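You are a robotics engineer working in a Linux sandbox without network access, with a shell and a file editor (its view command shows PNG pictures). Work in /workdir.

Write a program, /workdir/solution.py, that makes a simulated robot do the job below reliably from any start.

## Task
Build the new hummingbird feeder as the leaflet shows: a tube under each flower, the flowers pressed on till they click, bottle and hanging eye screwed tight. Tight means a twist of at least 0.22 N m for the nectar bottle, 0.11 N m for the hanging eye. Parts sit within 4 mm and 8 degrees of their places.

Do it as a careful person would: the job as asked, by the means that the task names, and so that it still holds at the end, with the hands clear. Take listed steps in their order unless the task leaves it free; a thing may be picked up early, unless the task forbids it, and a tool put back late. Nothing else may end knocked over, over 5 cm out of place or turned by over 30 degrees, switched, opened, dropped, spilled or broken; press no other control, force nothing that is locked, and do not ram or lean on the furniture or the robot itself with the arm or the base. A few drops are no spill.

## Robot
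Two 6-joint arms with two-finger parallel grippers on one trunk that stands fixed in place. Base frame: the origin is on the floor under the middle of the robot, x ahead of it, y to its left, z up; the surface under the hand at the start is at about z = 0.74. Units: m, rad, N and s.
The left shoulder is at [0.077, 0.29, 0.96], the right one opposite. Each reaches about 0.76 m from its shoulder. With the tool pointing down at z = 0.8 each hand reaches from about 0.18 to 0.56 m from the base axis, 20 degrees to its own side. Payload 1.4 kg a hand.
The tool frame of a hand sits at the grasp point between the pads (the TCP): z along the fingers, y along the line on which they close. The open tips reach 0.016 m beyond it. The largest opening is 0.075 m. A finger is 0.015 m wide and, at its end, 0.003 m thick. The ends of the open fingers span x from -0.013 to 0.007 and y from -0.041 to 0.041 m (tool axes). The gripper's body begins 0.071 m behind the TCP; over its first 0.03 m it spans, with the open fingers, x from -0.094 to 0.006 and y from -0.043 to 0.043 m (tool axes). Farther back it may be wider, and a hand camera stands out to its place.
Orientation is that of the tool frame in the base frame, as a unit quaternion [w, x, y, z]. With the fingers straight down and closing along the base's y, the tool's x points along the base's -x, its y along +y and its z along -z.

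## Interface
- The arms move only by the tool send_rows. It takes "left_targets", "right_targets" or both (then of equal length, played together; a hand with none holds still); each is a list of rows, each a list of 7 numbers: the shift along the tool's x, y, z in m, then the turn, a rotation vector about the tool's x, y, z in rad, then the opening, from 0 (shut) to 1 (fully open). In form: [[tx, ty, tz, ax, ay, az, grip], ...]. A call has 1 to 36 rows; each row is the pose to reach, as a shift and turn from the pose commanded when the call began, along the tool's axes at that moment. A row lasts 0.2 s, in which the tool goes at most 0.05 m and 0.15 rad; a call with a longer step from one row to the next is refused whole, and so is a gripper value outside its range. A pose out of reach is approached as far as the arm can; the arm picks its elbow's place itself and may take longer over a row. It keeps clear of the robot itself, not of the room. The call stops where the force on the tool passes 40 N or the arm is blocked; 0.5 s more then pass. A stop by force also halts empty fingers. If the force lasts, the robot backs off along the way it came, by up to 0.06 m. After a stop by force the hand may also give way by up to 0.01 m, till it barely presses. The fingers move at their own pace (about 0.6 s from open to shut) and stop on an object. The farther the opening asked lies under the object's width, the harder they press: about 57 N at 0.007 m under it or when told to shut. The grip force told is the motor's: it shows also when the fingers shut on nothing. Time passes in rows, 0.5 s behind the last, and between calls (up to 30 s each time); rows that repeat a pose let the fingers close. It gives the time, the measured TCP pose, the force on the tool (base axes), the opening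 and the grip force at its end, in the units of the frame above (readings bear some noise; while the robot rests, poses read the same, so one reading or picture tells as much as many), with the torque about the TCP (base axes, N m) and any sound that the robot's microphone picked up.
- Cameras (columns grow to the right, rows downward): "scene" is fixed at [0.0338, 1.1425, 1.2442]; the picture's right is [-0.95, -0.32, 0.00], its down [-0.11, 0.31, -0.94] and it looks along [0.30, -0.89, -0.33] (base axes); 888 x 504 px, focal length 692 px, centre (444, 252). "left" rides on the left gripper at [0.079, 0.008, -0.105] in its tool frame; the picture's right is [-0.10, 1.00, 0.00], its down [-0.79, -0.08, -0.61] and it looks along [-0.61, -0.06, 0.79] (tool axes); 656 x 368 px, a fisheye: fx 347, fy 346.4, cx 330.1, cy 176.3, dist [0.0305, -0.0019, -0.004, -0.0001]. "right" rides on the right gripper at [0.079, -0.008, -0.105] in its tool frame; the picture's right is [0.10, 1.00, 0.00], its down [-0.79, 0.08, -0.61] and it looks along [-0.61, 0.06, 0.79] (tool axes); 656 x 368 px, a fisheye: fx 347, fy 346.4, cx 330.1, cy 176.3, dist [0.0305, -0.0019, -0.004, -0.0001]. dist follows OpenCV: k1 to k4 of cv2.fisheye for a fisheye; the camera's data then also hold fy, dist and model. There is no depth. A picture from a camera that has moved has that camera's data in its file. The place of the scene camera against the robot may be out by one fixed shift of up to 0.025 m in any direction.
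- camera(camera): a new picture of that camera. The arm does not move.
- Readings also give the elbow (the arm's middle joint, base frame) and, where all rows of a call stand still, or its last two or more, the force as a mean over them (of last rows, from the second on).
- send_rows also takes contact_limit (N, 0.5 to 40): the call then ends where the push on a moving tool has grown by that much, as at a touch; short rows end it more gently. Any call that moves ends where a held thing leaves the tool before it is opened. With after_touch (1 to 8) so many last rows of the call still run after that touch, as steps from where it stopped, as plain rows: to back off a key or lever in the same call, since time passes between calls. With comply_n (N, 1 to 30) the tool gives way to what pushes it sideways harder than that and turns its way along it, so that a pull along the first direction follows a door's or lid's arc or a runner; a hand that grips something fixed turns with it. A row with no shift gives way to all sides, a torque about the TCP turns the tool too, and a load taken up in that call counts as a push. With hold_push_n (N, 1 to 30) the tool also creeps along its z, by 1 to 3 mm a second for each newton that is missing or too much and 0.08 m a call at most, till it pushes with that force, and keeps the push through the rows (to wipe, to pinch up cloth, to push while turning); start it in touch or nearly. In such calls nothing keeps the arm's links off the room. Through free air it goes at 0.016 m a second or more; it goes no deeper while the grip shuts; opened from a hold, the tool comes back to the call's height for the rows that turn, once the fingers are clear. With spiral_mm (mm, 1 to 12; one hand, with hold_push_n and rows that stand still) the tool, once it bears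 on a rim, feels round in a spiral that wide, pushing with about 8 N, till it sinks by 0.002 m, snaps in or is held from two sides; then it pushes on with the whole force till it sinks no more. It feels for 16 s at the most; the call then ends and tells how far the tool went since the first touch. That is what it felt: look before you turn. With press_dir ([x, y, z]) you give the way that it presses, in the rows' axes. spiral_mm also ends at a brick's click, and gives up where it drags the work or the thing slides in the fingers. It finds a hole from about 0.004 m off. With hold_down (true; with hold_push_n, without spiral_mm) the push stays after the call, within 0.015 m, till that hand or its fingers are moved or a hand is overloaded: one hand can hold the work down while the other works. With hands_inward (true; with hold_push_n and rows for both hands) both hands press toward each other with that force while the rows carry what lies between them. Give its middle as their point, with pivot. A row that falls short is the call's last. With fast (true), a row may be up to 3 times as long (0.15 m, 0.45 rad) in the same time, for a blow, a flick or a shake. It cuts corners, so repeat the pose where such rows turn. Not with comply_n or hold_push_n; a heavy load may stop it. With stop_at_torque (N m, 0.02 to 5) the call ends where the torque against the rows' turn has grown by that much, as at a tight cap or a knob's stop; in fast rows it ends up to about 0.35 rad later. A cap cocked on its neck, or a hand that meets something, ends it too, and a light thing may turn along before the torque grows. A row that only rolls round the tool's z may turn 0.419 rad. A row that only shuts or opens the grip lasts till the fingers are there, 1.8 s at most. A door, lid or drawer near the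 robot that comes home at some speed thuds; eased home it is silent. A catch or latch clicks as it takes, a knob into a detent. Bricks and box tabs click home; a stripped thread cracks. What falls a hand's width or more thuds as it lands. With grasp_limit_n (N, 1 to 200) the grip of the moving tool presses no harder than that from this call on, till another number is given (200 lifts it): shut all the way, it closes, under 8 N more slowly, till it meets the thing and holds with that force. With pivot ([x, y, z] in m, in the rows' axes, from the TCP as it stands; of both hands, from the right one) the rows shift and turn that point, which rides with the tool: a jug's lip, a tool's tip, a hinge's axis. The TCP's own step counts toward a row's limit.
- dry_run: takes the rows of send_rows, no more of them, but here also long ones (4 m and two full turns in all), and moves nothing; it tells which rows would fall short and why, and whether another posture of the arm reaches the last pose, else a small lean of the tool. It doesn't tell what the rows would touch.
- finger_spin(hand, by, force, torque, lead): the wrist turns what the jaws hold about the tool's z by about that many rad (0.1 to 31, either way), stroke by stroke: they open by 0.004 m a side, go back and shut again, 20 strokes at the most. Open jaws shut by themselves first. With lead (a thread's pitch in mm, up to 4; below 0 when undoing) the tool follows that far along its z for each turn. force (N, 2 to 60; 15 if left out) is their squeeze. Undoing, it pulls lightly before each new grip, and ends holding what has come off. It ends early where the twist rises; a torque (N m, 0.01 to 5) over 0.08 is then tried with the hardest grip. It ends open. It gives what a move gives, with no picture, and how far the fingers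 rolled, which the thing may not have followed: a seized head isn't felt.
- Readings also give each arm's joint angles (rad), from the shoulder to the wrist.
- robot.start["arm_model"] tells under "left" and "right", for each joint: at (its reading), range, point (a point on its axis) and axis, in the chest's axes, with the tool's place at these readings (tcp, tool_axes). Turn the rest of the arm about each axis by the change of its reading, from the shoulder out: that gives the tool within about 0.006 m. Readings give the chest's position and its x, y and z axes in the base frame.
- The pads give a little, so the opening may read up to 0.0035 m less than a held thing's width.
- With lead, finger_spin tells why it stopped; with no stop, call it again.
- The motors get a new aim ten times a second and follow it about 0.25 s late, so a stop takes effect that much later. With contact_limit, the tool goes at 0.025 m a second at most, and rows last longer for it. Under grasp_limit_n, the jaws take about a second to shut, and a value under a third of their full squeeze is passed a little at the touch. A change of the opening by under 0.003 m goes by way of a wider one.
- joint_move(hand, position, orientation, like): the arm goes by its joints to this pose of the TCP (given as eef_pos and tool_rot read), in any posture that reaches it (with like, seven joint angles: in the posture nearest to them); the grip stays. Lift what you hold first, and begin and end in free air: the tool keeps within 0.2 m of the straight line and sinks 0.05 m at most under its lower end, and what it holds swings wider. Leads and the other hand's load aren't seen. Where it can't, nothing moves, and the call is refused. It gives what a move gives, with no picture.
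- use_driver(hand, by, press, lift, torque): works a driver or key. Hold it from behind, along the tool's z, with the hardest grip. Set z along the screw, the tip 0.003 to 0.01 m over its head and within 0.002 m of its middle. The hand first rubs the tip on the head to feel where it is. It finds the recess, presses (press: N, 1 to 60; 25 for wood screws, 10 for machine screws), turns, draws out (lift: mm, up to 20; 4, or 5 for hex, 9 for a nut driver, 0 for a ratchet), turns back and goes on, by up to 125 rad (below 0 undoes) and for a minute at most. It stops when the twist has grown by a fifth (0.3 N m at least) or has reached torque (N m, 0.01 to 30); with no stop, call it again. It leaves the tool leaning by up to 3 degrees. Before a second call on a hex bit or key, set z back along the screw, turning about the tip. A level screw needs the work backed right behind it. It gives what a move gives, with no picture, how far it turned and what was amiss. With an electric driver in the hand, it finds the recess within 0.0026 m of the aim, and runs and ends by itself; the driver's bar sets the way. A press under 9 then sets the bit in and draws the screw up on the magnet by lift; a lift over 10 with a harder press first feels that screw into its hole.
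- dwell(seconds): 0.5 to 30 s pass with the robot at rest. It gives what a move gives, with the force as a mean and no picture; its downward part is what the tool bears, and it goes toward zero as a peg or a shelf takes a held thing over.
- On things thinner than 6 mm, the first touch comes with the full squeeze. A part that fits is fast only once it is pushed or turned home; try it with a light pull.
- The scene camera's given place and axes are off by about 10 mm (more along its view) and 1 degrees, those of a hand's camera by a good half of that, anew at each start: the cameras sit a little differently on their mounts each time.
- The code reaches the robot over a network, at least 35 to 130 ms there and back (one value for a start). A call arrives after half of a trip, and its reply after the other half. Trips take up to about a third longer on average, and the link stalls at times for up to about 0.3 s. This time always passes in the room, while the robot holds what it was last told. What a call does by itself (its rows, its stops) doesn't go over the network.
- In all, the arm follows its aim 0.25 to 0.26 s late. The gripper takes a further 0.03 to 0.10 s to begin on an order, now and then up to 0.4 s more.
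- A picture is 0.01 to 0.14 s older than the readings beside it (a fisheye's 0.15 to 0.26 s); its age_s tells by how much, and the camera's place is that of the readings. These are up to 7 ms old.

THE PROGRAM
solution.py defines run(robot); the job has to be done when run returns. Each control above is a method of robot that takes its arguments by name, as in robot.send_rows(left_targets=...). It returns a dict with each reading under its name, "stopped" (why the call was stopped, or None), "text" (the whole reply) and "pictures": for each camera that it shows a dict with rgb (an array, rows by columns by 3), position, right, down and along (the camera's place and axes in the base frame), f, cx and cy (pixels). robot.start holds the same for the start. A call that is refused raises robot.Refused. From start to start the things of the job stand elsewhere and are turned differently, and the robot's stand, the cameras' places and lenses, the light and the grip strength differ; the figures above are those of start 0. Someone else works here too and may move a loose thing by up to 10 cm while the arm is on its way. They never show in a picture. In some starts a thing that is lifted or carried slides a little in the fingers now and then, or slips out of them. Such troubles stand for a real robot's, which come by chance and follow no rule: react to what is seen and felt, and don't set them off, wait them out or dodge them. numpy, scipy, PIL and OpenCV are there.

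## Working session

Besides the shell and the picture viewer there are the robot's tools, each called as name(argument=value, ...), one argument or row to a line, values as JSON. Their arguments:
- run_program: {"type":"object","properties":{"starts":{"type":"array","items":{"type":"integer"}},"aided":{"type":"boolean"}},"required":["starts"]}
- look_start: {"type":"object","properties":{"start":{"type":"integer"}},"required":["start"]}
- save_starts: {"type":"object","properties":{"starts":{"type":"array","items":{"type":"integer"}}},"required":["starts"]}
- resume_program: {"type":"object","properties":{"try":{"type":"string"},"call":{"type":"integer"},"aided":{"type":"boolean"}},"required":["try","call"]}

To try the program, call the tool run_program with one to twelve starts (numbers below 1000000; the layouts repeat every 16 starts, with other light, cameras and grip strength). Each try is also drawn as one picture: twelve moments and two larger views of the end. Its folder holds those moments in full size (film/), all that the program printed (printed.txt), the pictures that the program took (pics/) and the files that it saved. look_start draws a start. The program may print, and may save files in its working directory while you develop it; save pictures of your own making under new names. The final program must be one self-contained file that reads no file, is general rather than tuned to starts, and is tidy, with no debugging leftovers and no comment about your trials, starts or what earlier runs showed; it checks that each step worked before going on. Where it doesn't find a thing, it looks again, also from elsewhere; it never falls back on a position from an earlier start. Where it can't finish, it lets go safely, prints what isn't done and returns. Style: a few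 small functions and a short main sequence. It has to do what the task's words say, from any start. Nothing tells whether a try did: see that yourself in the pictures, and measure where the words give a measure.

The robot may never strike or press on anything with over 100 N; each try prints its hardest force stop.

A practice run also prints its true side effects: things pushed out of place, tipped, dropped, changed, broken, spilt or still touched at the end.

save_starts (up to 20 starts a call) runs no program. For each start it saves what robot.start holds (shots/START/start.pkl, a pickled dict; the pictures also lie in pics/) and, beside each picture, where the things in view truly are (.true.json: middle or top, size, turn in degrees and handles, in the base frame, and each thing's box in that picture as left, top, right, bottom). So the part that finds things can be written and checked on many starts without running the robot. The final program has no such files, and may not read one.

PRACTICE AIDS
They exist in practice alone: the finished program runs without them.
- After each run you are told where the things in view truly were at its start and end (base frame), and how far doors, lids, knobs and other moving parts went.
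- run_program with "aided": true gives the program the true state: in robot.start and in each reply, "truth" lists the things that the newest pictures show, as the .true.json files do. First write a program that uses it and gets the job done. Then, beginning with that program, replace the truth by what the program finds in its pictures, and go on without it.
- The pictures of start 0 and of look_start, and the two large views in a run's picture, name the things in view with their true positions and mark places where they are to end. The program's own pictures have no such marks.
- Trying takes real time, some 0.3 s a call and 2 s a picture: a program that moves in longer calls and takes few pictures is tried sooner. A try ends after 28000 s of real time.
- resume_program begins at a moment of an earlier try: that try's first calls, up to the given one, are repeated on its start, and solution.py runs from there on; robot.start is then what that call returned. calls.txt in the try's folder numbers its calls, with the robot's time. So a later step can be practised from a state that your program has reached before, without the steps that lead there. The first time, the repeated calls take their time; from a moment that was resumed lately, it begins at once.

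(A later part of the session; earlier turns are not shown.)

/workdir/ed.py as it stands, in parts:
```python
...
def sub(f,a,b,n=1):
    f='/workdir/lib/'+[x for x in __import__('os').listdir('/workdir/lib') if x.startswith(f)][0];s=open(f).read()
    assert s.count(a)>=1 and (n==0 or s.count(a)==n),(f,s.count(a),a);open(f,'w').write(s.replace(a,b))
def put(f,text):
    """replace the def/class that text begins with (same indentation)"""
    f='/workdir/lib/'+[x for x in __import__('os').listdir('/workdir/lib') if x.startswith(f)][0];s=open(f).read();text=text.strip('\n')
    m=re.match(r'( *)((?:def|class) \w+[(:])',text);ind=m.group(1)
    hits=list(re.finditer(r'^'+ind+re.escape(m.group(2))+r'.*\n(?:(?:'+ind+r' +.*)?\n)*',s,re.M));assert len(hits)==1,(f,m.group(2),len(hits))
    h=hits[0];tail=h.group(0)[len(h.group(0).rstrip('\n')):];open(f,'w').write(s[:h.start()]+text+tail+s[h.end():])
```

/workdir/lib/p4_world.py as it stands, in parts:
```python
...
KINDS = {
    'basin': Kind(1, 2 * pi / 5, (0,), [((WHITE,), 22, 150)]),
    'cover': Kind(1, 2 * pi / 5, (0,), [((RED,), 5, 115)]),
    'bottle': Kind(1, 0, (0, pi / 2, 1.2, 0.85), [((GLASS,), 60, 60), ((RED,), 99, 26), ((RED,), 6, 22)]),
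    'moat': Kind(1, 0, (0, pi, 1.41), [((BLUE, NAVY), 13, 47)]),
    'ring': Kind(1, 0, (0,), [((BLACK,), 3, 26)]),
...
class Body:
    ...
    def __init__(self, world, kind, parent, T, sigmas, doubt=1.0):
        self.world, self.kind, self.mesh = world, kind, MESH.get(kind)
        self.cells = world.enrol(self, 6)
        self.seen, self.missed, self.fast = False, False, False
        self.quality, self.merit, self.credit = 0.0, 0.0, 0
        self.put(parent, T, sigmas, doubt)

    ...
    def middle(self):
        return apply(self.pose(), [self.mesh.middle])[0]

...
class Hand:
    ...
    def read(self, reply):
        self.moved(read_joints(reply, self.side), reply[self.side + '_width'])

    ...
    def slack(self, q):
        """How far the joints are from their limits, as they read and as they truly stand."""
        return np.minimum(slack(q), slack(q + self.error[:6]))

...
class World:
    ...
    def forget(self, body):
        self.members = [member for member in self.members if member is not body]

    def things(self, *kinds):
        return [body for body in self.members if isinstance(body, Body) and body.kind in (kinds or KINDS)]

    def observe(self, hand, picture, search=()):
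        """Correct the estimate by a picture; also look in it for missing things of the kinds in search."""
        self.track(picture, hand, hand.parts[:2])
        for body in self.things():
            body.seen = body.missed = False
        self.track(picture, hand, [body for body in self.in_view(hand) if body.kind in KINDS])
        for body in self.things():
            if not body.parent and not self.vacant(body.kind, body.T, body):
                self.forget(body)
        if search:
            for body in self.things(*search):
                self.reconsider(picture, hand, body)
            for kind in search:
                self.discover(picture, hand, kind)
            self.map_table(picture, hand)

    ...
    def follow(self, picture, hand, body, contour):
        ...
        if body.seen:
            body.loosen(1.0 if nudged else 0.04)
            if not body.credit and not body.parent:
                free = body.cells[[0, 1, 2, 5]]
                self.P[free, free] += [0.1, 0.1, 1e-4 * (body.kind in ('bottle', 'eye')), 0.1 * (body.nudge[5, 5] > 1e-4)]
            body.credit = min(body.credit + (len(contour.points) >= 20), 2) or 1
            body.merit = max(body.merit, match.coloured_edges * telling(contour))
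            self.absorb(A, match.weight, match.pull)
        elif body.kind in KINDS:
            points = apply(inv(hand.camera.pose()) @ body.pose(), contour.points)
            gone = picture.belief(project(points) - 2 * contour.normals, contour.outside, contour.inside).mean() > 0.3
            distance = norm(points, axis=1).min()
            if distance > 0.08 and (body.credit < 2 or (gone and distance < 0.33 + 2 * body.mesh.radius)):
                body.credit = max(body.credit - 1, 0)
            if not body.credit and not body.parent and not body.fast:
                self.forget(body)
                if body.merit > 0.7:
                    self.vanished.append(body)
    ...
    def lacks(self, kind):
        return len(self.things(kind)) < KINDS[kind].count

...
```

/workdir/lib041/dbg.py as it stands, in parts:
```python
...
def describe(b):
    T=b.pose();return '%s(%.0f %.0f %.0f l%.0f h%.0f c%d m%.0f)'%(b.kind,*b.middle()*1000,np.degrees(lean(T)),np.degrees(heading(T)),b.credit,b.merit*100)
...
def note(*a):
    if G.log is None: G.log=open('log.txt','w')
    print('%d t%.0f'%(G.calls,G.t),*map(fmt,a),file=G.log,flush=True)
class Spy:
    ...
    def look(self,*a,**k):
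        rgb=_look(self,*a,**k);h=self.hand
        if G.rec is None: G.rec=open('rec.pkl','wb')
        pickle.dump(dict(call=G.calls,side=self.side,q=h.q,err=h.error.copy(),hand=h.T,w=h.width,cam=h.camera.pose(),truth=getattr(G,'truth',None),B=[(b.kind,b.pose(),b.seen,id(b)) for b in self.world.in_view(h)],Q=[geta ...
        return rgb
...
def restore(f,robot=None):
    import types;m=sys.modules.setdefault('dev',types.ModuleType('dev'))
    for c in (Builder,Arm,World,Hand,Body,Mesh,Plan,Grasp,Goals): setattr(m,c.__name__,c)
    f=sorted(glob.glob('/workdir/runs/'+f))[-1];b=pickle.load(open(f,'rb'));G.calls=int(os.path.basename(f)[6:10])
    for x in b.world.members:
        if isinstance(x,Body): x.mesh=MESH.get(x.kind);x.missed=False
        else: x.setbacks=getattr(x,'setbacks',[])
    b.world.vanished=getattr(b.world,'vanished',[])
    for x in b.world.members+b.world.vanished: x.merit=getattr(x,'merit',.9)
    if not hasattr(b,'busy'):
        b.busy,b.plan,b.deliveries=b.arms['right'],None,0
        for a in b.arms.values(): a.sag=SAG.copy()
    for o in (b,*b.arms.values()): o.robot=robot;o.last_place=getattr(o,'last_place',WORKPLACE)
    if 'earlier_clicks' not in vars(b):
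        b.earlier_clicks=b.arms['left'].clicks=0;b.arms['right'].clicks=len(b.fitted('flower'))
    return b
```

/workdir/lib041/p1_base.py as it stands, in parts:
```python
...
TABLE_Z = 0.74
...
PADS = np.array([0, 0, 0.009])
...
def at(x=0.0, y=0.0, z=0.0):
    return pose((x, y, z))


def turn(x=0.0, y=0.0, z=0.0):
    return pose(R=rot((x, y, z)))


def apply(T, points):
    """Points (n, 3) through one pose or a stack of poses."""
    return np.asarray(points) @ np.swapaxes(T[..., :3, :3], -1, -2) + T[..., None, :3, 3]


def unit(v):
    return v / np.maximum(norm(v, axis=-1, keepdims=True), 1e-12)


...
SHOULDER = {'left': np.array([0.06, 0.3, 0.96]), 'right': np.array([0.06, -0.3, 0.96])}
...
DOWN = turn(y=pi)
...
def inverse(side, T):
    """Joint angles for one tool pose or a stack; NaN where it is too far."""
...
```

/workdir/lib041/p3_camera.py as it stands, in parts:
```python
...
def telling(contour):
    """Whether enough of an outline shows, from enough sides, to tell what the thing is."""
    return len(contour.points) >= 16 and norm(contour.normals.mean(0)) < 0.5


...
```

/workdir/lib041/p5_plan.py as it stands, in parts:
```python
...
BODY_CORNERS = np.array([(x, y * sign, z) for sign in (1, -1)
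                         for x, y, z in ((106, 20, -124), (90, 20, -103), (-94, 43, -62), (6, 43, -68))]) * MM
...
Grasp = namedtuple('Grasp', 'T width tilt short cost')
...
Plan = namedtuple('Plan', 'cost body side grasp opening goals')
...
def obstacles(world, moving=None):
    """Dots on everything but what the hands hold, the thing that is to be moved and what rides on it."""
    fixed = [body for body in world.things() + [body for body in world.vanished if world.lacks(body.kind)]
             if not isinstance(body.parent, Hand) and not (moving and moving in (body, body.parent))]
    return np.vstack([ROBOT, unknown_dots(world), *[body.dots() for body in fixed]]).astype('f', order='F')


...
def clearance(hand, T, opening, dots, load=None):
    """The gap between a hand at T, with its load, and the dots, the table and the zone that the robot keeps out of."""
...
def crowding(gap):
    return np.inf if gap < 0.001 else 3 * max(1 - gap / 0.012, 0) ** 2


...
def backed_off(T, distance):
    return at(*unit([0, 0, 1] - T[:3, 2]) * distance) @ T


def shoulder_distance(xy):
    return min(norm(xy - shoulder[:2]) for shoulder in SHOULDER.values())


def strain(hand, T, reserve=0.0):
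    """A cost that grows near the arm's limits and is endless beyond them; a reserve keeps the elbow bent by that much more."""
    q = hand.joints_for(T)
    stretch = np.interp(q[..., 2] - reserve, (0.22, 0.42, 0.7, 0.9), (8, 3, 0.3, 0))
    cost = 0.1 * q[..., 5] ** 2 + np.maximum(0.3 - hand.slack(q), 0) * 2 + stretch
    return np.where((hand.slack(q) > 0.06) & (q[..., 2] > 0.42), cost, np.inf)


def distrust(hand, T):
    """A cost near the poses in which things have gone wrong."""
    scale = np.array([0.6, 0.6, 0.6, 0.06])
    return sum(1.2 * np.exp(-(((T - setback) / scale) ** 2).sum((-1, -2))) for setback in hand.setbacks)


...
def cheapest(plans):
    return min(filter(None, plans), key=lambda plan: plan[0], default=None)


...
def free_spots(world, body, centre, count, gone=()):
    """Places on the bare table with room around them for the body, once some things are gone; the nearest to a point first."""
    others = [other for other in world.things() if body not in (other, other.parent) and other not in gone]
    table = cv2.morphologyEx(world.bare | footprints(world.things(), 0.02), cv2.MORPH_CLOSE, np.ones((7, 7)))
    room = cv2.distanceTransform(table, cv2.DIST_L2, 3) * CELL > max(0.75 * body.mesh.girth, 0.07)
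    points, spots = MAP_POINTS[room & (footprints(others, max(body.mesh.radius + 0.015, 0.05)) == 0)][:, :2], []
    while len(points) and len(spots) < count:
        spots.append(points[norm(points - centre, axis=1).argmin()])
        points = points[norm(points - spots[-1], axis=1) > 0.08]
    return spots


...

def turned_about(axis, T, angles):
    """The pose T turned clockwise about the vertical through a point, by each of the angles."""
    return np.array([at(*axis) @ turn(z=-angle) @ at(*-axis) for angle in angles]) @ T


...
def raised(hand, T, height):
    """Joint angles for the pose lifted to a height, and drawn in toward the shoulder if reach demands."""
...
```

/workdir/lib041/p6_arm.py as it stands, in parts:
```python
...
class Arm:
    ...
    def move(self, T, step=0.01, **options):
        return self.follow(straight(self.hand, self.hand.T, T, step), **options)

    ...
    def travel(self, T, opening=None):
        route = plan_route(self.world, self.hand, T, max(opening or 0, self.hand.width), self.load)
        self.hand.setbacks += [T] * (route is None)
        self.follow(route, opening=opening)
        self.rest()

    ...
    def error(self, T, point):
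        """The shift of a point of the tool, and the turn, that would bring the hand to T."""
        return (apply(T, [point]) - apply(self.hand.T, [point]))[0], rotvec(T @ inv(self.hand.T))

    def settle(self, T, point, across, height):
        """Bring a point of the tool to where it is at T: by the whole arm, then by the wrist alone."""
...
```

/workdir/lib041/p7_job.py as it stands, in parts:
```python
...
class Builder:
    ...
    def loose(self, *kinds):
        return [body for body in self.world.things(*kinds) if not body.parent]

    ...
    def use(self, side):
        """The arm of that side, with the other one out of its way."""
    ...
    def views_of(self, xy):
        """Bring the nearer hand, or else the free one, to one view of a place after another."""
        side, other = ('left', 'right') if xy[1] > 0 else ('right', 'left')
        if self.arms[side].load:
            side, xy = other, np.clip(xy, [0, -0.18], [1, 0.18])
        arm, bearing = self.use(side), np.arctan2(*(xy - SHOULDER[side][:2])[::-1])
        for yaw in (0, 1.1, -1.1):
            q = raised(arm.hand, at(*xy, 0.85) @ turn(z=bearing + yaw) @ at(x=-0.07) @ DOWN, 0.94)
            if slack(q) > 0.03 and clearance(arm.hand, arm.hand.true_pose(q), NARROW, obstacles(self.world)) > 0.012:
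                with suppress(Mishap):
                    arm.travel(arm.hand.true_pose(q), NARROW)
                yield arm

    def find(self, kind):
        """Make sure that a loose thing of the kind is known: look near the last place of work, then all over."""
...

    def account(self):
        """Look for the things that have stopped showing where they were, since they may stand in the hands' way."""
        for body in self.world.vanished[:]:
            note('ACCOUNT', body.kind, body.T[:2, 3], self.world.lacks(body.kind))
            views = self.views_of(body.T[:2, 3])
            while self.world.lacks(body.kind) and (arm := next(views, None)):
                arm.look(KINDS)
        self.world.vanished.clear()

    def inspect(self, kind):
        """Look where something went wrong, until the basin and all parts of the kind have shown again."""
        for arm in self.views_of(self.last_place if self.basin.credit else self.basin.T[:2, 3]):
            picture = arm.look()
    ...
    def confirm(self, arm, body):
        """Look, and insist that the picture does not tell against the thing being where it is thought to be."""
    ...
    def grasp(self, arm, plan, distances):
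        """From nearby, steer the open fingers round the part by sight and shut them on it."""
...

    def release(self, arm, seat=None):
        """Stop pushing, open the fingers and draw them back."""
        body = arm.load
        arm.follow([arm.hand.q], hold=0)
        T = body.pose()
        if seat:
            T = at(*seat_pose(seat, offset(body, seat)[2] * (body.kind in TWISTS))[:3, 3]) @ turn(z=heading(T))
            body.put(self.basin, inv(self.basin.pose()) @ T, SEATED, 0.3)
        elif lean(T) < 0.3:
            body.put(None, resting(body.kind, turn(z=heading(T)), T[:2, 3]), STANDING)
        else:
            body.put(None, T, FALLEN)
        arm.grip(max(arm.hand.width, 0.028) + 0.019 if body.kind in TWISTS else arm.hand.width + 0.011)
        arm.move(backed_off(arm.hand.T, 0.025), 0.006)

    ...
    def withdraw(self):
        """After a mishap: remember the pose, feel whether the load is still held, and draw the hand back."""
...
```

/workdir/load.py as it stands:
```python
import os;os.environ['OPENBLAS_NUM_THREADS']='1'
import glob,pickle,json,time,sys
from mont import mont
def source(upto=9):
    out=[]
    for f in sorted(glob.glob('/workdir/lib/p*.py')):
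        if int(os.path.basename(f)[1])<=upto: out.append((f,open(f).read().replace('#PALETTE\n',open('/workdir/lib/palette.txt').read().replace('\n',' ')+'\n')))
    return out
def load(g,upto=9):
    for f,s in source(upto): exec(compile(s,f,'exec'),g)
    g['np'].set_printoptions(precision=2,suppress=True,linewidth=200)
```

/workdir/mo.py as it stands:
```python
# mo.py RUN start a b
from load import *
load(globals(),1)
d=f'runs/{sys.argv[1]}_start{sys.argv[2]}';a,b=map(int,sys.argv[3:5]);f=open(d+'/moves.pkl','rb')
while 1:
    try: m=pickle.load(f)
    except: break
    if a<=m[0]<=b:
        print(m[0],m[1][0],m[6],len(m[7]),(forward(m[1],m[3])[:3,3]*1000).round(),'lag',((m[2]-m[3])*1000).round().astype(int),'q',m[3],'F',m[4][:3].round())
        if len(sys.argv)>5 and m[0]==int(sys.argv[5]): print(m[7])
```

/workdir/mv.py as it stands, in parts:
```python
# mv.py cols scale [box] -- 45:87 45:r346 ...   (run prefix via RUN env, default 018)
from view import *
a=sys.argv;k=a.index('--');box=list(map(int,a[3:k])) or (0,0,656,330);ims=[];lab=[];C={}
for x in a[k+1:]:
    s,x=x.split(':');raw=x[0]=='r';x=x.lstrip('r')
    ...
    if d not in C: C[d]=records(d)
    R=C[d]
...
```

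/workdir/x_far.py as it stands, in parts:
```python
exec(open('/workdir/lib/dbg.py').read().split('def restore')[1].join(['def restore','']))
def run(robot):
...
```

View /workdir/v/m.png

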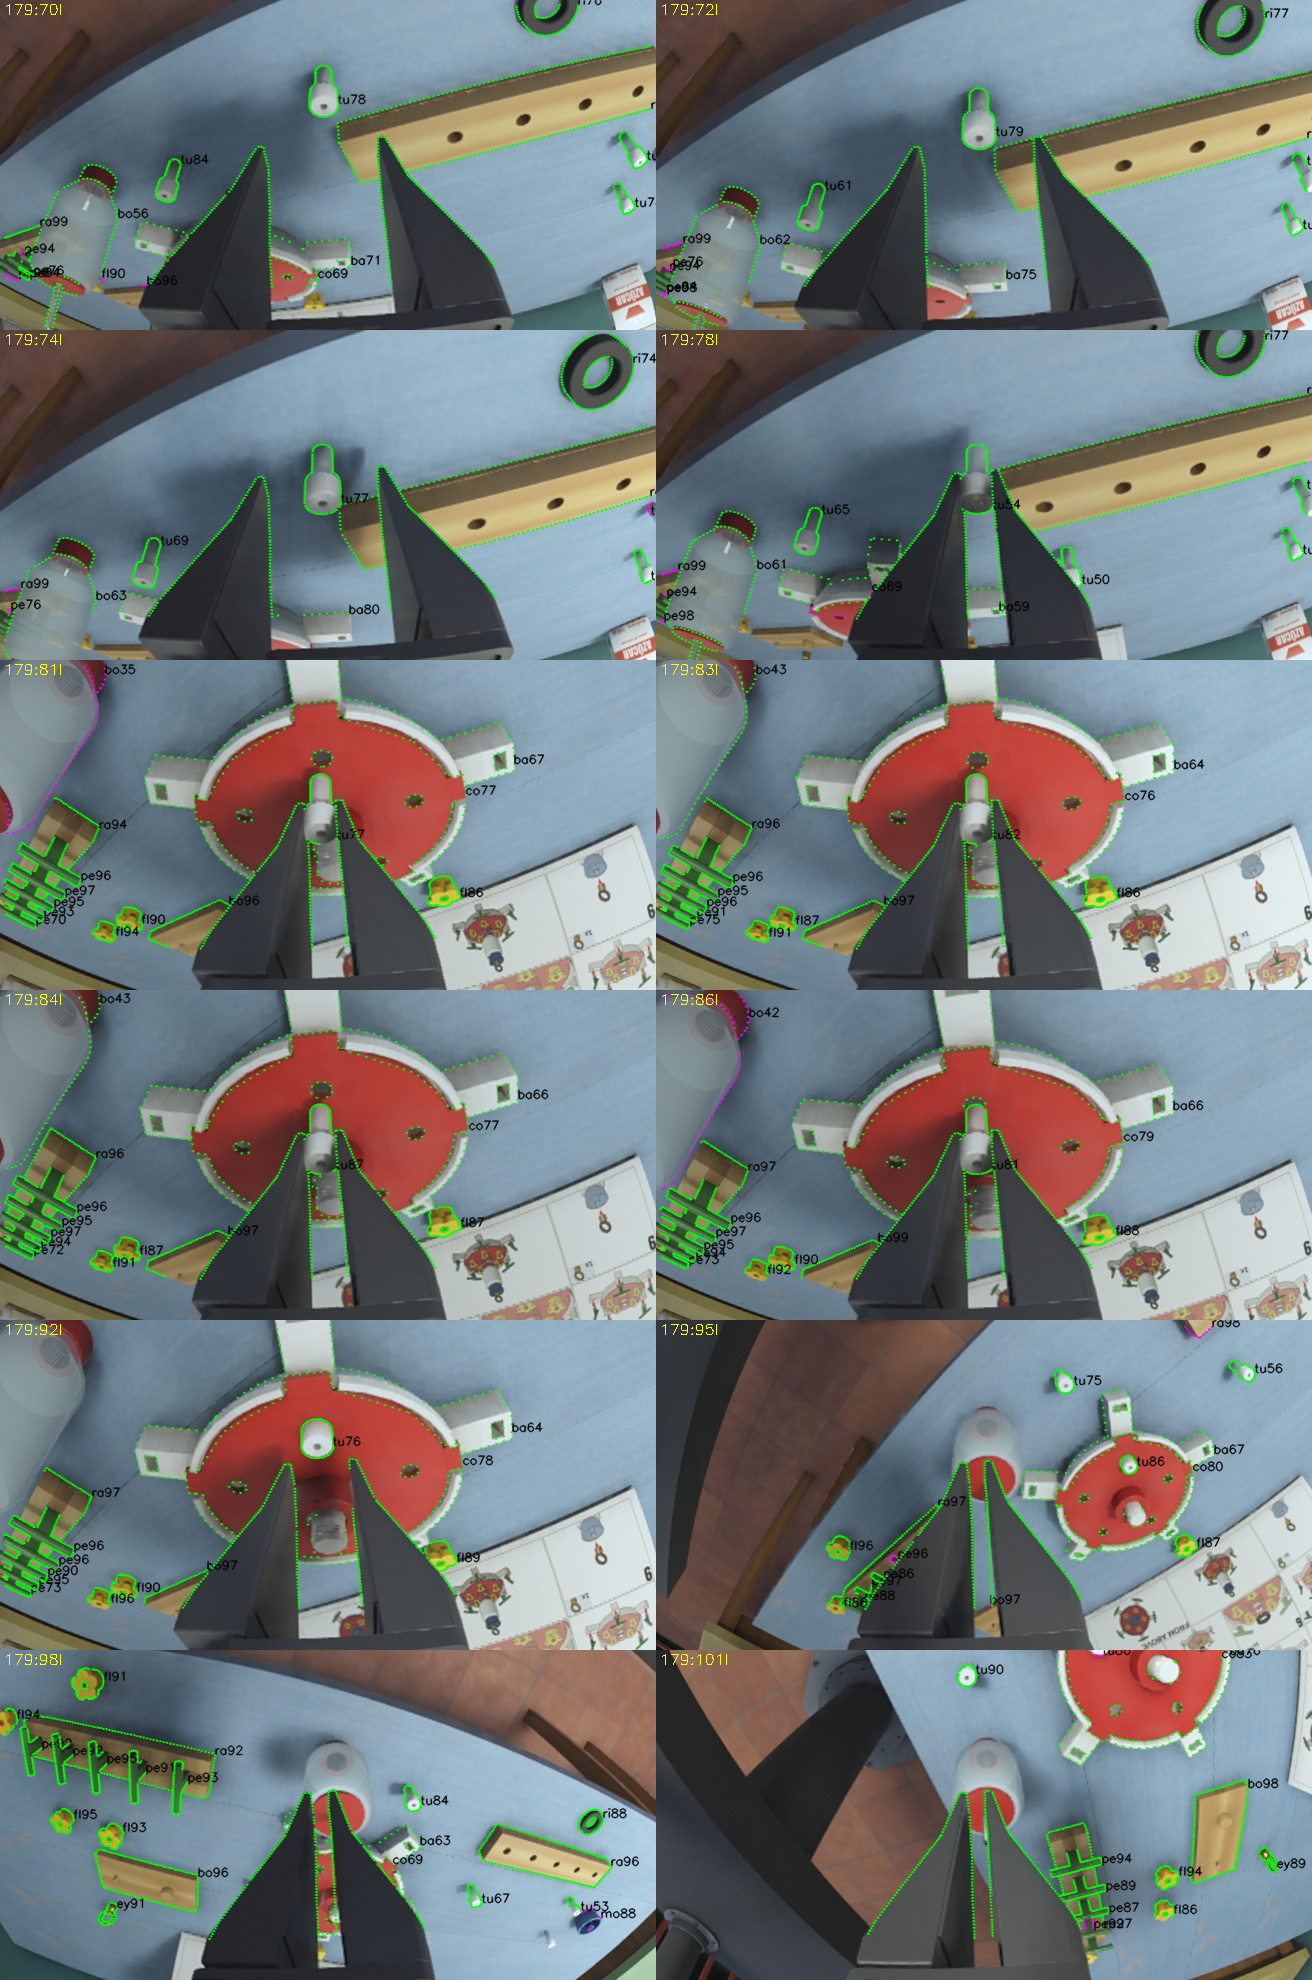

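```bash
cd /workdir && RUN=041 python mv.py 4 1.5 200 40 470 260 -- 180:414-436 154:686-702; python mo.py 041 180 414 430 | cut -c1-170; grep -A12 "PICK flower(75" runs/040_start164/log.txt runs/039_start148/log.txt runs/037_start116/log.txt | grep -E "PICK flower\(75|width|MISHAP" | cut -c1-140
```

```text
414 r follow 26 [ 725. -431.  811.] lag [ -3  -7  17 -13  -1  -3] q [-0.16  1.24  0.78  0.22  0.19  0.21] F [-1.  0. -0.]
417 r follow 6 [ 732. -439.  785.] lag [  0  -1 -14   4   0  -3] q [-0.17  1.35  0.66  0.22  0.19  0.2 ] F [-8.  0.  0.]
420 r follow 6 [ 740. -442.  768.] lag [-1 -7 -4  1 -1  1] q [-0.17  1.48  0.46  0.29  0.19  0.2 ] F [1. 0. 0.]
423 r grip 2 [ 740. -442.  768.] lag [-2 -7 -3  1 -3  1] q [-0.17  1.48  0.46  0.29  0.19  0.2 ] F [ 2.  1. -1.]
424 r grip 2 [ 740. -442.  768.] lag [-2 -7 -3  1 -3  1] q [-0.17  1.48  0.46  0.29  0.19  0.2 ] F [ 1. -0. -1.]
425 r grip 2 [ 740. -442.  768.] lag [-2 -7 -3  1 -3  1] q [-0.17  1.48  0.46  0.29  0.19  0.2 ] F [ 2. -0. -1.]
426 r follow 12 [ 729. -440.  804.] lag [  0  -2 -21   7   2  -2] q [-0.17  1.3   0.7   0.25  0.19  0.2 ] F [ 5. -1.  0.]
427 r follow 11 [ 719. -446.  800.] lag [ -1 -12  -9  -4  -2   1] q [-0.24  1.22  0.87  0.13 -0.11 -0.05] F [ 8. -2. -1.]
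430 r follow 12 [ 718. -444.  835.] lag [ -1  -9 -11   8   0   0] q [-0.24  1.16  0.84  0.22 -0.11 -0.05] F [ 1.  0. -2.]
runs/040_start164/log.txt:379 t618 PICK flower(758 -449 749 l0 h86 c2 m96) right tilt 53 w30 o49 cost 13.8 TO TABLE
runs/040_start164/log.txt-391 t641   width 29.1
runs/040_start164/log.txt-412 t674   width 28.4
runs/039_start148/log.txt:418 t657 PICK flower(756 -449 749 l0 h86 c2 m95) right tilt 53 w30 o49 cost 13.7 TO TABLE
runs/039_start148/log.txt-435 t686   width 29.0
runs/039_start148/log.txt-459 t725   width 28.5
```

View /workdir/v/m.png

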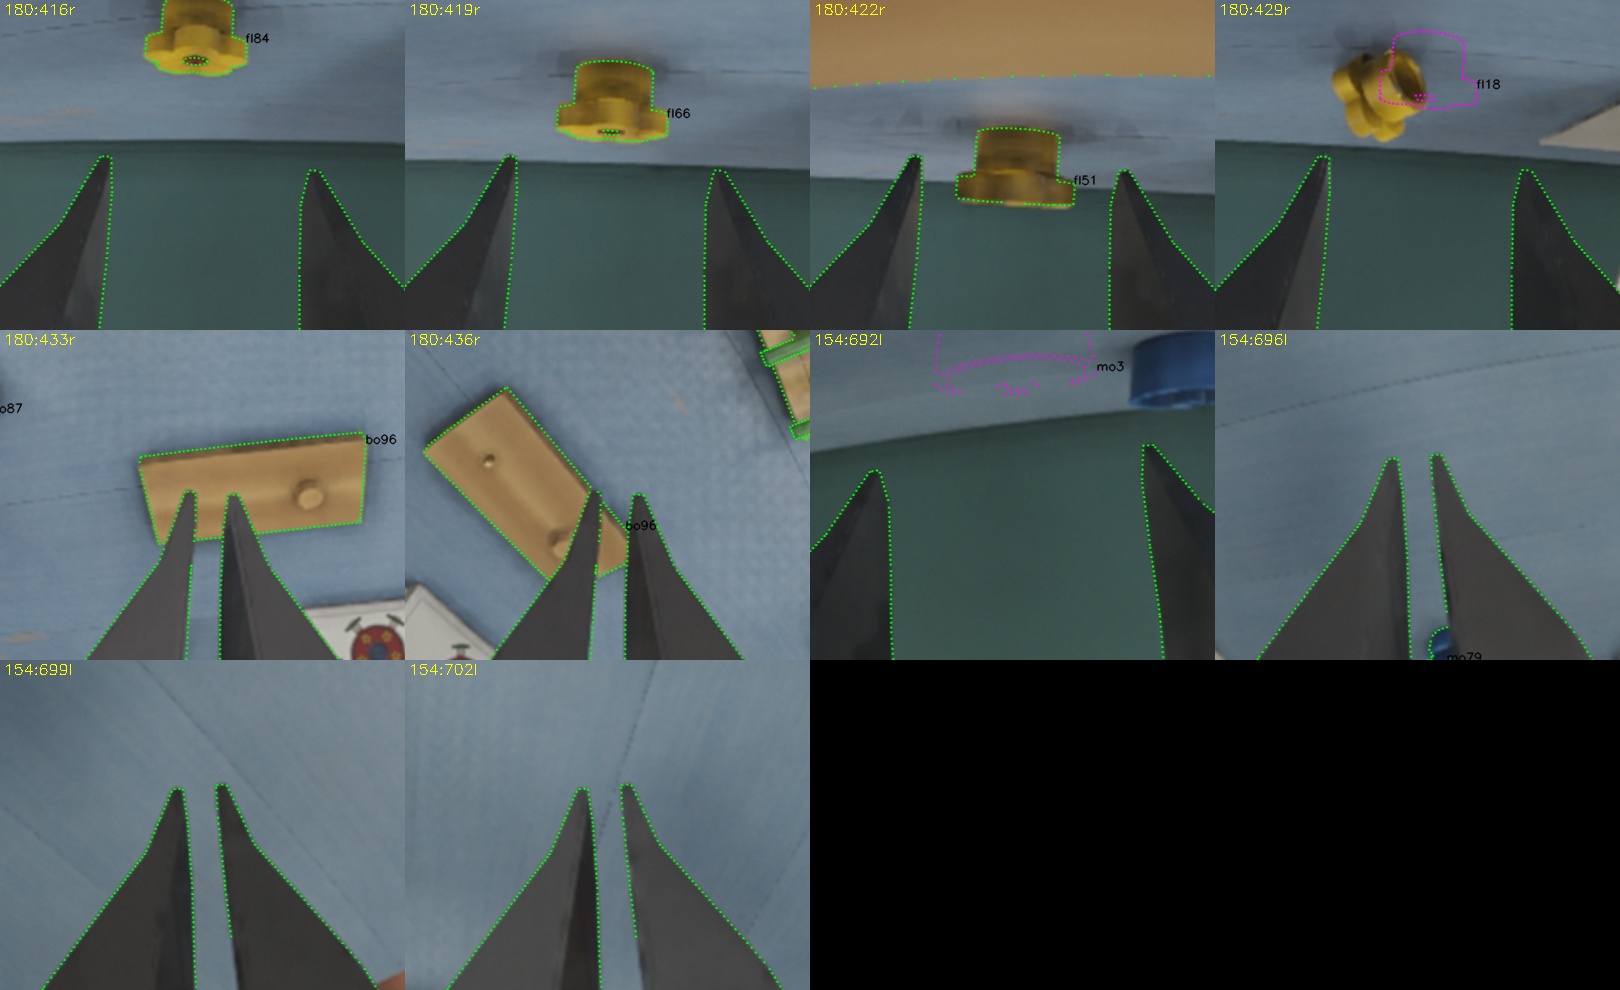

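```bash
cd /workdir && cat > e4.py <<'EOF'
from ed import *
sub('p4','self.seen, self.missed, self.fast = False, False, False','self.seen = self.missed = self.sought = self.fast = False')
sub('p4','''        elif body.kind in KINDS:
''','''        elif body.kind in KINDS and (body.quality < 0.3 or body.merit < 0.75 or telling(contour)):
''')
sub('p4','''    def observe(self, hand, picture, search=()):''','''    def absent(self):
        """The things that have stopped showing and have not turned up elsewhere; they may still be where they were."""
        self.vanished = [body for body in self.vanished if self.lacks(body.kind)]
        return self.vanished[:]

    def observe(self, hand, picture, search=()):''')
sub('p5','''world.things() + [body for body in world.vanished if world.lacks(body.kind)]
''','''world.things() + world.absent()
''')
sub('p5','others = [other for other in world.things() if','others = [other for other in world.things() + world.absent() if')
put('p7','''
    def account(self):
        """Look for the things that have stopped showing where they were, since they may stand in the hands' way."""
        for body in self.world.absent():
            note('ACCOUNT', body.kind, body.T[:2, 3]) if not body.sought else 0
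            views = self.views_of(body.T[:2, 3])
            while not body.sought and self.world.lacks(body.kind) and (arm := next(views, None)):
                arm.look(KINDS)
            body.sought = True
        if self.world.lacks('bottle'):
            self.find('bottle')
''')
sub('p7','''        for yaw in (0, 1.1, -1.1):
            q = raised(arm.hand, at(*xy, 0.85) @ turn(z=bearing + yaw) @ at(x=-0.07) @ DOWN, 0.94)''','''        for yaw, back in ((0, 0.06), (1.1, 0.025), (-1.1, 0.025)):
            q = raised(arm.hand, at(*xy, 0.85) @ turn(z=bearing + yaw) @ at(x=-back) @ DOWN, 0.94)''')
s=open('lib/dbg.py').read().replace("x.merit=getattr(x,'merit',.9)","x.merit=getattr(x,'merit',.9);x.sought=False");open('lib/dbg.py','w').write(s)
EOF
python e4.py; cat x_far.py; cat > t_r.py <<'EOF'
from load import *
load(globals());exec(open('lib/dbg.py').read())
b=restore('041_start180/state*survey*');h=b.world.hands['right'];print(h.error[:6].round(3))
for z in (0.747,0.758,0.766):
  for roll in (0,0.5,0.8,1.0,1.2,1.4,1.57,1.75):
    best=(0,)
    for tilt,yaw in product(np.arange(0.7,1.45,0.02),np.arange(-0.2,0.21,0.05)):
        for r in np.arange(0.79,max(best[0],0.66),-0.002):
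            T=at(0.06+r,-0.3,z)@turn(z=yaw)@turn(y=-tilt)@DOWN@turn(z=roll)@at(z=-0.015)
            q=inverse('right',T)
            if slack(q)>0.06 and q[2]>0.42 and apply(T,BODY_CORNERS)[:,2].min()>TABLE_Z+0.008: best=(round(r,3),round(np.degrees(tilt)),round(yaw,2),q.round(2));break
    print(z,roll,*best)
EOF
python t_r.py
```

```text
exec(open('/workdir/lib/dbg.py').read().split('def restore')[1].join(['def restore','']))
def run(robot):
    f=open('/workdir/which').read().strip();b=restore(f+'/state*survey*',robot)
    note(f);w=b.world
    for kind in ('flower','moat','tube'):
      troubled=False
      for _ in range(6):
        try:
            if troubled:
                b.withdraw()
                if b.in_doubt(kind): b.inspect(kind)
                troubled=False
            if b.holder: b.put_away(b.holder);continue
            body=max(w.things(kind),key=lambda x:shoulder_distance(x.T[:2,3]))
            if shoulder_distance(body.T[:2,3])<0.67: break
            for w.leeway in (0,0.004):
                plan=plan_transfer(w,body,body.T,table_stops(w,body,np.array([.42,np.clip(body.T[1,3],-.2,.2)])),obstacles(w,body))
                if plan: break
            if not plan: note('HOPELESS',describe(body));break
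            note('q3 %.2f risk %.1f'%(w.hands[plan.side].joints_for(plan.grasp.T)[2],plan.grasp.cost),w.leeway)
            b.pick(plan)
        except Mishap as m: note('MISHAP',m);troubled=True
[-0.01 -0.   -0.    0.01 -0.01 -0.06]
0.747 0 0.706 52 0.05 [-0.01  1.52  0.43  0.3  -0.05 -0.04]
0.747 0.5 0.714 53 -0.1 [-0.02  1.53  0.44  0.26  0.07  0.55]
0.747 0.8 0.73 56 -0.15 [-0.02  1.57  0.42  0.17  0.11  0.87]
0.747 1.0 0.742 60 -0.15 [-0.03  1.61  0.42  0.08  0.11  1.06]
0.747 1.2 0.75 62 -0.2 [-0.02  1.62  0.44  0.    0.16  1.29]
0.747 1.4 0.75 61 -0.15 [-0.03  1.62  0.46  0.    0.1   1.46]
0.747 1.57 0.752 60 -0.2 [-0.02  1.63  0.45  0.03  0.15  1.66]
0.747 1.75 0.74 52 -0.2 [-0.02  1.59  0.45  0.22  0.14  1.86]
0.758 0 0.716 55 0.1 [-0.02  1.5   0.45  0.23 -0.1  -0.07]
0.758 0.5 0.724 56 -0.05 [-0.02  1.52  0.45  0.19  0.02  0.51]
0.758 0.8 0.742 61 -0.15 [-0.02  1.57  0.43  0.08  0.12  0.87]
0.758 1.0 0.752 64 -0.15 [-0.02  1.61  0.44 -0.02  0.11  1.06]
0.758 1.2 0.762 69 -0.2 [-0.01  1.66  0.43 -0.15  0.17  1.27]
0.758 1.4 0.762 68 -0.15 [-0.03  1.67  0.43 -0.14  0.11  1.45]
0.758 1.57 0.762 66 -0.15 [-0.03  1.66  0.45 -0.13  0.11  1.62]
0.758 1.75 0.752 57 -0.15 [-0.03  1.61  0.45  0.09  0.1   1.81]
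0.766 0 0.728 58 -0.0 [ 0.    1.52  0.43  0.17 -0.   -0.  ]
0.766 0.5 0.732 58 -0.1 [-0.01  1.53  0.42  0.17  0.07  0.55]
0.766 0.8 0.748 63 -0.15 [-0.02  1.58  0.43  0.04  0.12  0.86]
0.766 1.0 0.758 68 -0.1 [-0.04  1.62  0.43 -0.09  0.06  1.02]
0.766 1.2 0.766 73 -0.15 [-0.03  1.67  0.47 -0.27  0.12  1.24]
0.766 1.4 0.768 73 -0.15 [-0.03  1.7   0.43 -0.27  0.12  1.43]
0.766 1.57 0.768 72 -0.15 [-0.03  1.7   0.43 -0.25  0.11  1.61]
0.766 1.75 0.762 63 -0.15 [-0.03  1.64  0.44 -0.03  0.11  1.8 ]
```

```bash
cd /workdir && cat > e5.py <<'EOF'
from ed import *
sub('p5','''def turned_about(axis, T, angles):''','''def plan_drag(world, body):
    """The arm and pose with which shut fingertips bear on top of a far part; rolled onto its side, a hand reaches farther."""
    plans, dots, top = [], obstacles(world, body), at(*body.middle()[:2], body.dots()[:, 2].max() + 0.002)
    for hand, side in product(world.hands.values(), (1, -1)):
        ahead = top @ turn(z=np.arctan2(*(top[:2, 3] - SHOULDER[hand.side][:2])[::-1]) - 0.16 * side)
        for beyond, tilt in product((0.004, 0, -0.004), np.arange(0.8, 1.35, 0.05)):
            T = ahead @ at(x=beyond) @ turn(y=-tilt) @ DOWN @ turn(z=1.5 * side) @ at(z=-0.015)
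            if strain(hand, T) < np.inf:
                cost = strain(hand, T) + distrust(hand, T) - 500 * beyond + crowding(clearance(hand, T, 0, dots) - 0.003)
                plans += [Plan(cost, body, hand.side, Grasp(T, 0, tilt, 0, 0), 0, None)] * bool(cost < np.inf)
    return cheapest(plans)


def turned_about(axis, T, angles):''')
sub('p7','''    def release(self, arm, seat=None):''','''    def drag(self, plan):
        """Draw a part that is too far to be grasped nearer, under the fingertips."""
        arm, body, self.last_place = self.use(plan.side), plan.body, plan.grasp.T[:2, 3]
        hold = at(*-body.middle()) @ plan.grasp.T
        arm.travel(backed_off(plan.grasp.T, 0.03), 0)
        for height in (0.012, 0.005):
            self.confirm(arm, body)
            arm.settle(at(*body.middle()) @ at(z=height) @ hold, PADS, 0.002, 0.002)
            note('  over', arm.error(at(*body.middle()) @ hold, PADS)[0], arm.hand.q)
        arm.move(at(*body.middle()) @ hold, 0.002, push=2, relax=False)
        note('  on', arm.error(at(*body.middle()) @ hold, PADS)[0], arm.look() and 0)
        inward = unit((SHOULDER[arm.side] - body.middle()) * [1, 1, 0])
        arm.move(at(*body.middle() + 0.06 * inward) @ hold, 0.003, push=2)
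        note('  drawn', arm.error(at(*body.middle()) @ hold, PADS)[0], arm.look() and 0)
        self.world.forget(body)
        arm.move(backed_off(arm.hand.T, 0.04))
        arm.look([body.kind])

    def release(self, arm, seat=None):''')
EOF
python e5.py; cat > x_drag.py <<'EOF'
exec(open('/workdir/lib/dbg.py').read().split('def restore')[1].join(['def restore','']))
def run(robot):
    f,*kinds=open('/workdir/which').read().split();b=restore(f,robot)
    note(f);w=b.world
    for kind in kinds:
        try:
            body=max(b.loose(kind),key=lambda x:shoulder_distance(x.T[:2,3]))
            plan=plan_drag(w,body)
            if not plan: note('HOPELESS',describe(body));continue
            note('DRAG',describe(body),shoulder_distance(body.T[:2,3]),plan.side,'tilt %.2f cost %.1f'%(plan.grasp.tilt,plan.cost))
            b.drag(plan)
            if w.lacks(kind): note('lacks');b.inspect(kind)
            note('NOW',*[describe(x) for x in b.loose(kind) if norm(x.middle()-body.middle())<.1])
        except Mishap as m: note('MISHAP',m);b.withdraw()
EOF
echo '041_start180/state*survey* flower moat flower ring tube' > which; python build.py dev x_drag.py; grep -n "^ *3[01] " runs/041_start180/calls.txt | cut -c1-100
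```

```text
2209 lines
30:30 56.5 s camera
31:31 67.0 s send_rows
```

resume_program(
  try="041_start180",
  call=30,
)

```text
start 180: the program ran to its end; ended at 215 s after 84 calls; force stops 0; side effects: none; picture: runs/042_start180/film.png
truly, at the start (base frame, m): feeder basin middle [0.493, -0.132, 0.773], turned -82.0 degrees; feeder cover middle [0.573, 0.111, 0.751], turned 106.0 degrees; feed tube middle [0.718, 0.262, 0.756], turned -76.0 degrees; feeder perch middle [0.426, -0.351, 0.765], turned -95.0 degrees; feed tube middle [0.714, 0.122, 0.756], turned 144.0 degrees; feeder perch middle [0.422, -0.396, 0.765], turned -95.0 degrees; feed tube middle [0.351, 0.166, 0.756], turned 141.0 degrees; feeder perch middle [0.418, -0.442, 0.765], turned -95.0 degrees; feed tube middle [0.653, -0.045, 0.756], turned -177.0 degrees; feeder perch middle [0.414, -0.488, 0.765], turned -95.0 degrees; feed tube middle [0.339, -0.134, 0.756], turned 2.0 degrees; feeder perch middle [0.409, -0.534, 0.765], turned -95.0 degrees; seal ring middle [0.702, 0.351, 0.743], turned -156.0 degrees; ant moat middle [0.768, 0.203, 0.753], turned -172.0 degrees; feeder flower middle [0.701, -0.281, 0.75], turned 141.0 degrees; feeder flower middle [0.755, -0.449, 0.75], turned 103.0 degrees
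truly, at the end (base frame, m): feeder basin middle [0.493, -0.132, 0.773], turned -82.0 degrees; feeder cover middle [0.573, 0.111, 0.751], turned 106.0 degrees; feed tube middle [0.718, 0.262, 0.756], turned -76.0 degrees; feeder perch middle [0.426, -0.351, 0.765], turned -95.0 degrees; feed tube middle [0.705, 0.126, 0.746], turned 93.0 degrees; feeder perch middle [0.422, -0.396, 0.765], turned -95.0 degrees; feed tube middle [0.351, 0.166, 0.756], turned 141.0 degrees; feeder perch middle [0.418, -0.442, 0.765], turned -95.0 degrees; feed tube middle [0.653, -0.045, 0.756], turned -177.0 degrees; feeder perch middle [0.414, -0.488, 0.765], turned -95.0 degrees; feed tube middle [0.339, -0.134, 0.756], turned 2.0 degrees; feeder perch middle [0.409, -0.534, 0.765], turned -95.0 degrees; seal ring middle [0.695, 0.35, 0.743], turned -156.0 degrees; ant moat middle [0.751, 0.207, 0.753], turned -170.0 degrees; feeder flower middle [0.701, -0.281, 0.75], turned 141.0 degrees; feeder flower middle [0.739, -0.443, 0.753], turned 97.0 degrees
```

```bash
cd /workdir; d=$(ls -d runs/042*); echo $d; cut -c1-150 $d/log.txt
```

```text
runs/042_start180
30 t0 041_start180/state*survey*
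30 t0 DRAG flower(756 -451 749 l0 h86 c2 m96) 712.3 right tilt 0.95 cost -1.8
35 t67   over [-0.4 -0.1 -13.9] [-176.2 1301.2 933.3 -58.6 -109.3 -1499.2]
38 t70   over [-0.4 0.9 -4.9] [-172.7 1320.9 927.2 -71.6 -93.9 -1507.8]
40 t72   on [-0.7 0.7 1.2] 0
42 t78   drawn [63.9 -12.4 9.3] 0
44 t81 NOW flower(737 -449 755 l67 h-125 c1 m92)
44 t81 DRAG moat(771 202 753 l0 h-0 c2 m91) 717.4 left tilt 1.15 cost -1.8
52 t101   over [0.7 0.4 -17.2] [-175.8 1183.7 1336.5 -664.9 114.1 1544.9]
55 t104   over [0.3 0.5 -2.2] [-175.7 1225.0 1307.4 -666.7 113.7 1539.3]
57 t106   on [0.3 -0.4 1.5] 0
59 t112   drawn [64.0 -8.8 9.5] 0
61 t114 NOW moat(754 206 753 l0 h1 c1 m76)
61 t114 DRAG flower(737 -449 755 l67 h-125 c1 m92) 701.9 right tilt 1.00 cost -1.8
68 t132   over [-0.3 1.3 -13.7] [-178.7 1178.7 1183.7 -238.8 -92.7 -1509.7]
71 t136   over [-1.0 0.4 -4.9] [-177.1 1203.3 1165.7 -241.0 -101.3 -1498.8]
73 t138   on [1.9 0.1 4.8] 0
75 t143   drawn [63.6 -13.3 9.3] 0
77 t146 lacks
86 t167 NOW
86 t167 DRAG ring(706 350 743 l0 h0 c2 m96) 648.1 left tilt 1.00 cost -1.8
94 t185   over [-0.5 -0.5 -14.2] [45.2 1011.2 1672.0 -673.6 111.8 1556.9]
96 t187   over [-0.1 0.2 -4.9] [44.6 1035.2 1660.1 -677.1 104.6 1562.4]
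98 t189   on [2.9 -0.6 5.0] 0
100 t194   drawn [61.1 2.9 4.5] 0
102 t196 NOW ring(701 351 743 l0 h-6 c1 m92)
102 t196 DRAG tube(717 121 756 l0 h0 c2 m96) 681.2 left tilt 1.00 cost -1.8
106 t203   over [0.4 0.8 -12.9] [-318.1 1033.0 1473.8 -485.2 102.5 1546.2]
108 t205   over [0.8 0.5 -3.3] [-316.7 1056.9 1467.5 -497.3 103.0 1548.2]
110 t206   on [1.0 -0.5 1.8] 0
112 t212   drawn [62.7 -16.8 10.7] 0
114 t214 NOW tube(708 126 746 l81 h155 c1 m86)
114 t214 cpu 6
```

```bash
cd /workdir && RUN=042 python mv.py 4 1.2 160 30 500 290 -- 180:37-44 180:54-61 180:95-102 180:107-114
```

```text
(no output)
```

View /workdir/v/m.png

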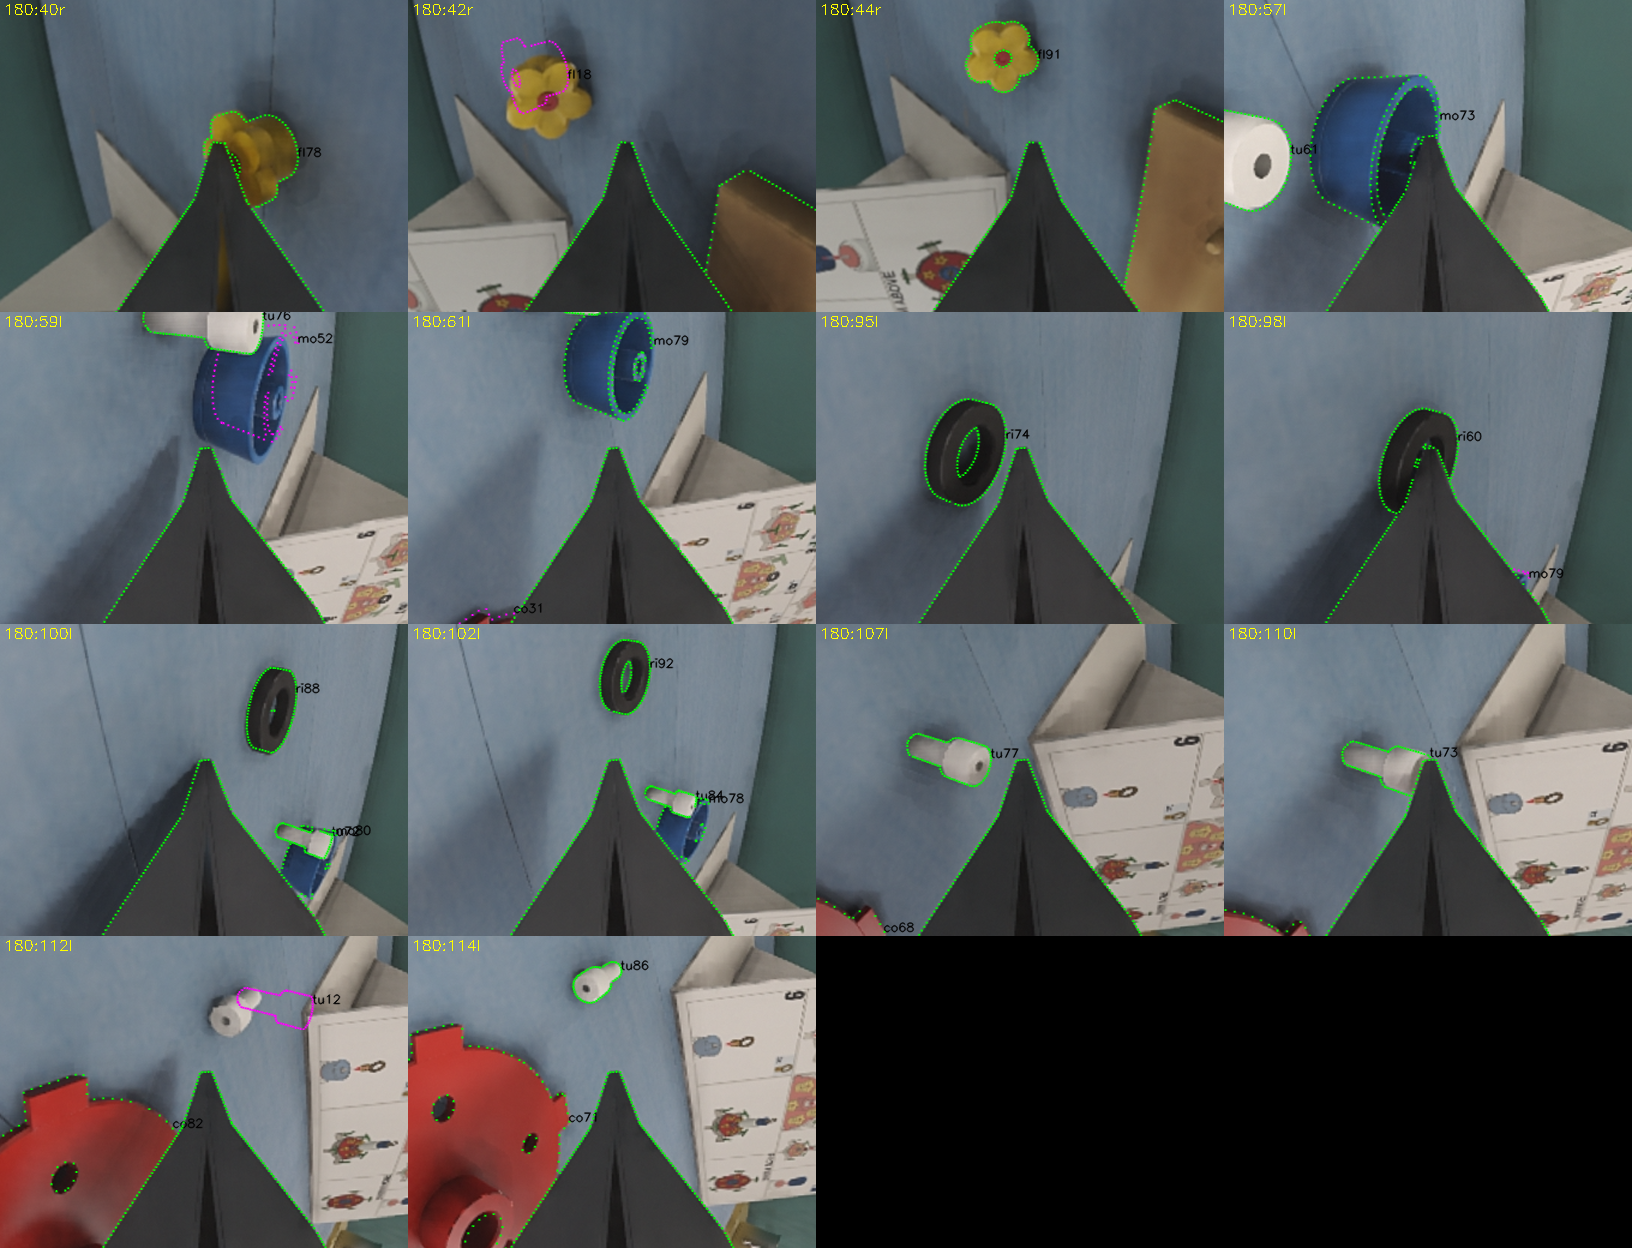

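```bash
cd /workdir && cat > t_far.py <<'EOF'
from load import *
load(globals());exec(open('lib/dbg.py').read())
lim=dict(flower=.708,tube=.70,moat=.72,ring=.70,eye=.715,cover=.725,bottle=.75,perch=.72,basin=.7)
seen={};rng=np.random.default_rng(0);a=rng.uniform(0,2*pi,2000);D=np.c_[np.cos(a),np.sin(a)]*rng.uniform(.04,.1,(2000,1))
for d in sorted(glob.glob('runs/04[01]*')+glob.glob('runs/039*')):
    n=int(d.split('start')[1])%16
    if n in seen: continue
    b=restore(d[5:]+'/state*survey*');P={}
    for x in b.world.things(*lim):
        r=np.min([norm(x.T[:2,3]+D-s[:2],axis=1) for s in SHOULDER.values()],0)
        P.setdefault(x.kind,[]).append(((r>lim[x.kind]).mean(),(r>lim[x.kind]+.05).mean(),shoulder_distance(x.T[:2,3])))
    seen[n]=P;print(n,{k:[round(p[2]*1000) for p in v if p[2]>.63] for k,v in P.items() if max(p[2] for p in v)>.63})
for k in lim: print(k,np.mean([np.mean(P[k],0)[:2] for P in seen.values()],0).round(3))
EOF
python t_far.py; grep -h "does not show where" runs/03[5789]*/log.txt runs/04[01]*/log.txt | awk '{print $5}' | sort | uniq -c
```

```text
5 {'moat': [660]}
14 {}
2 {}
6 {'cover': [658]}
8 {}
9 {}
10 {'ring': [636], 'moat': [722]}
13 {}
11 {}
3 {'flower': [667], 'eye': [655]}
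4 {'flower': [713, 643], 'tube': [662, 680, 648], 'moat': [717], 'ring': [647]}
1 {}
0 {'cover': [648]}
7 {}
12 {}
15 {'moat': [633]}
flower [0.01 0.  ]
tube [0.01 0.  ]
moat [0.07 0.03]
ring [0.02 0.  ]
eye [0.01 0.  ]
cover [0.01 0.  ]
bottle [0. 0.]
perch [0. 0.]
basin [0. 0.]
      4 basin
      1 bottle
      3 cover
      5 eye
      9 flower
      4 moat
      5 perch
      2 ring
     11 tube
```

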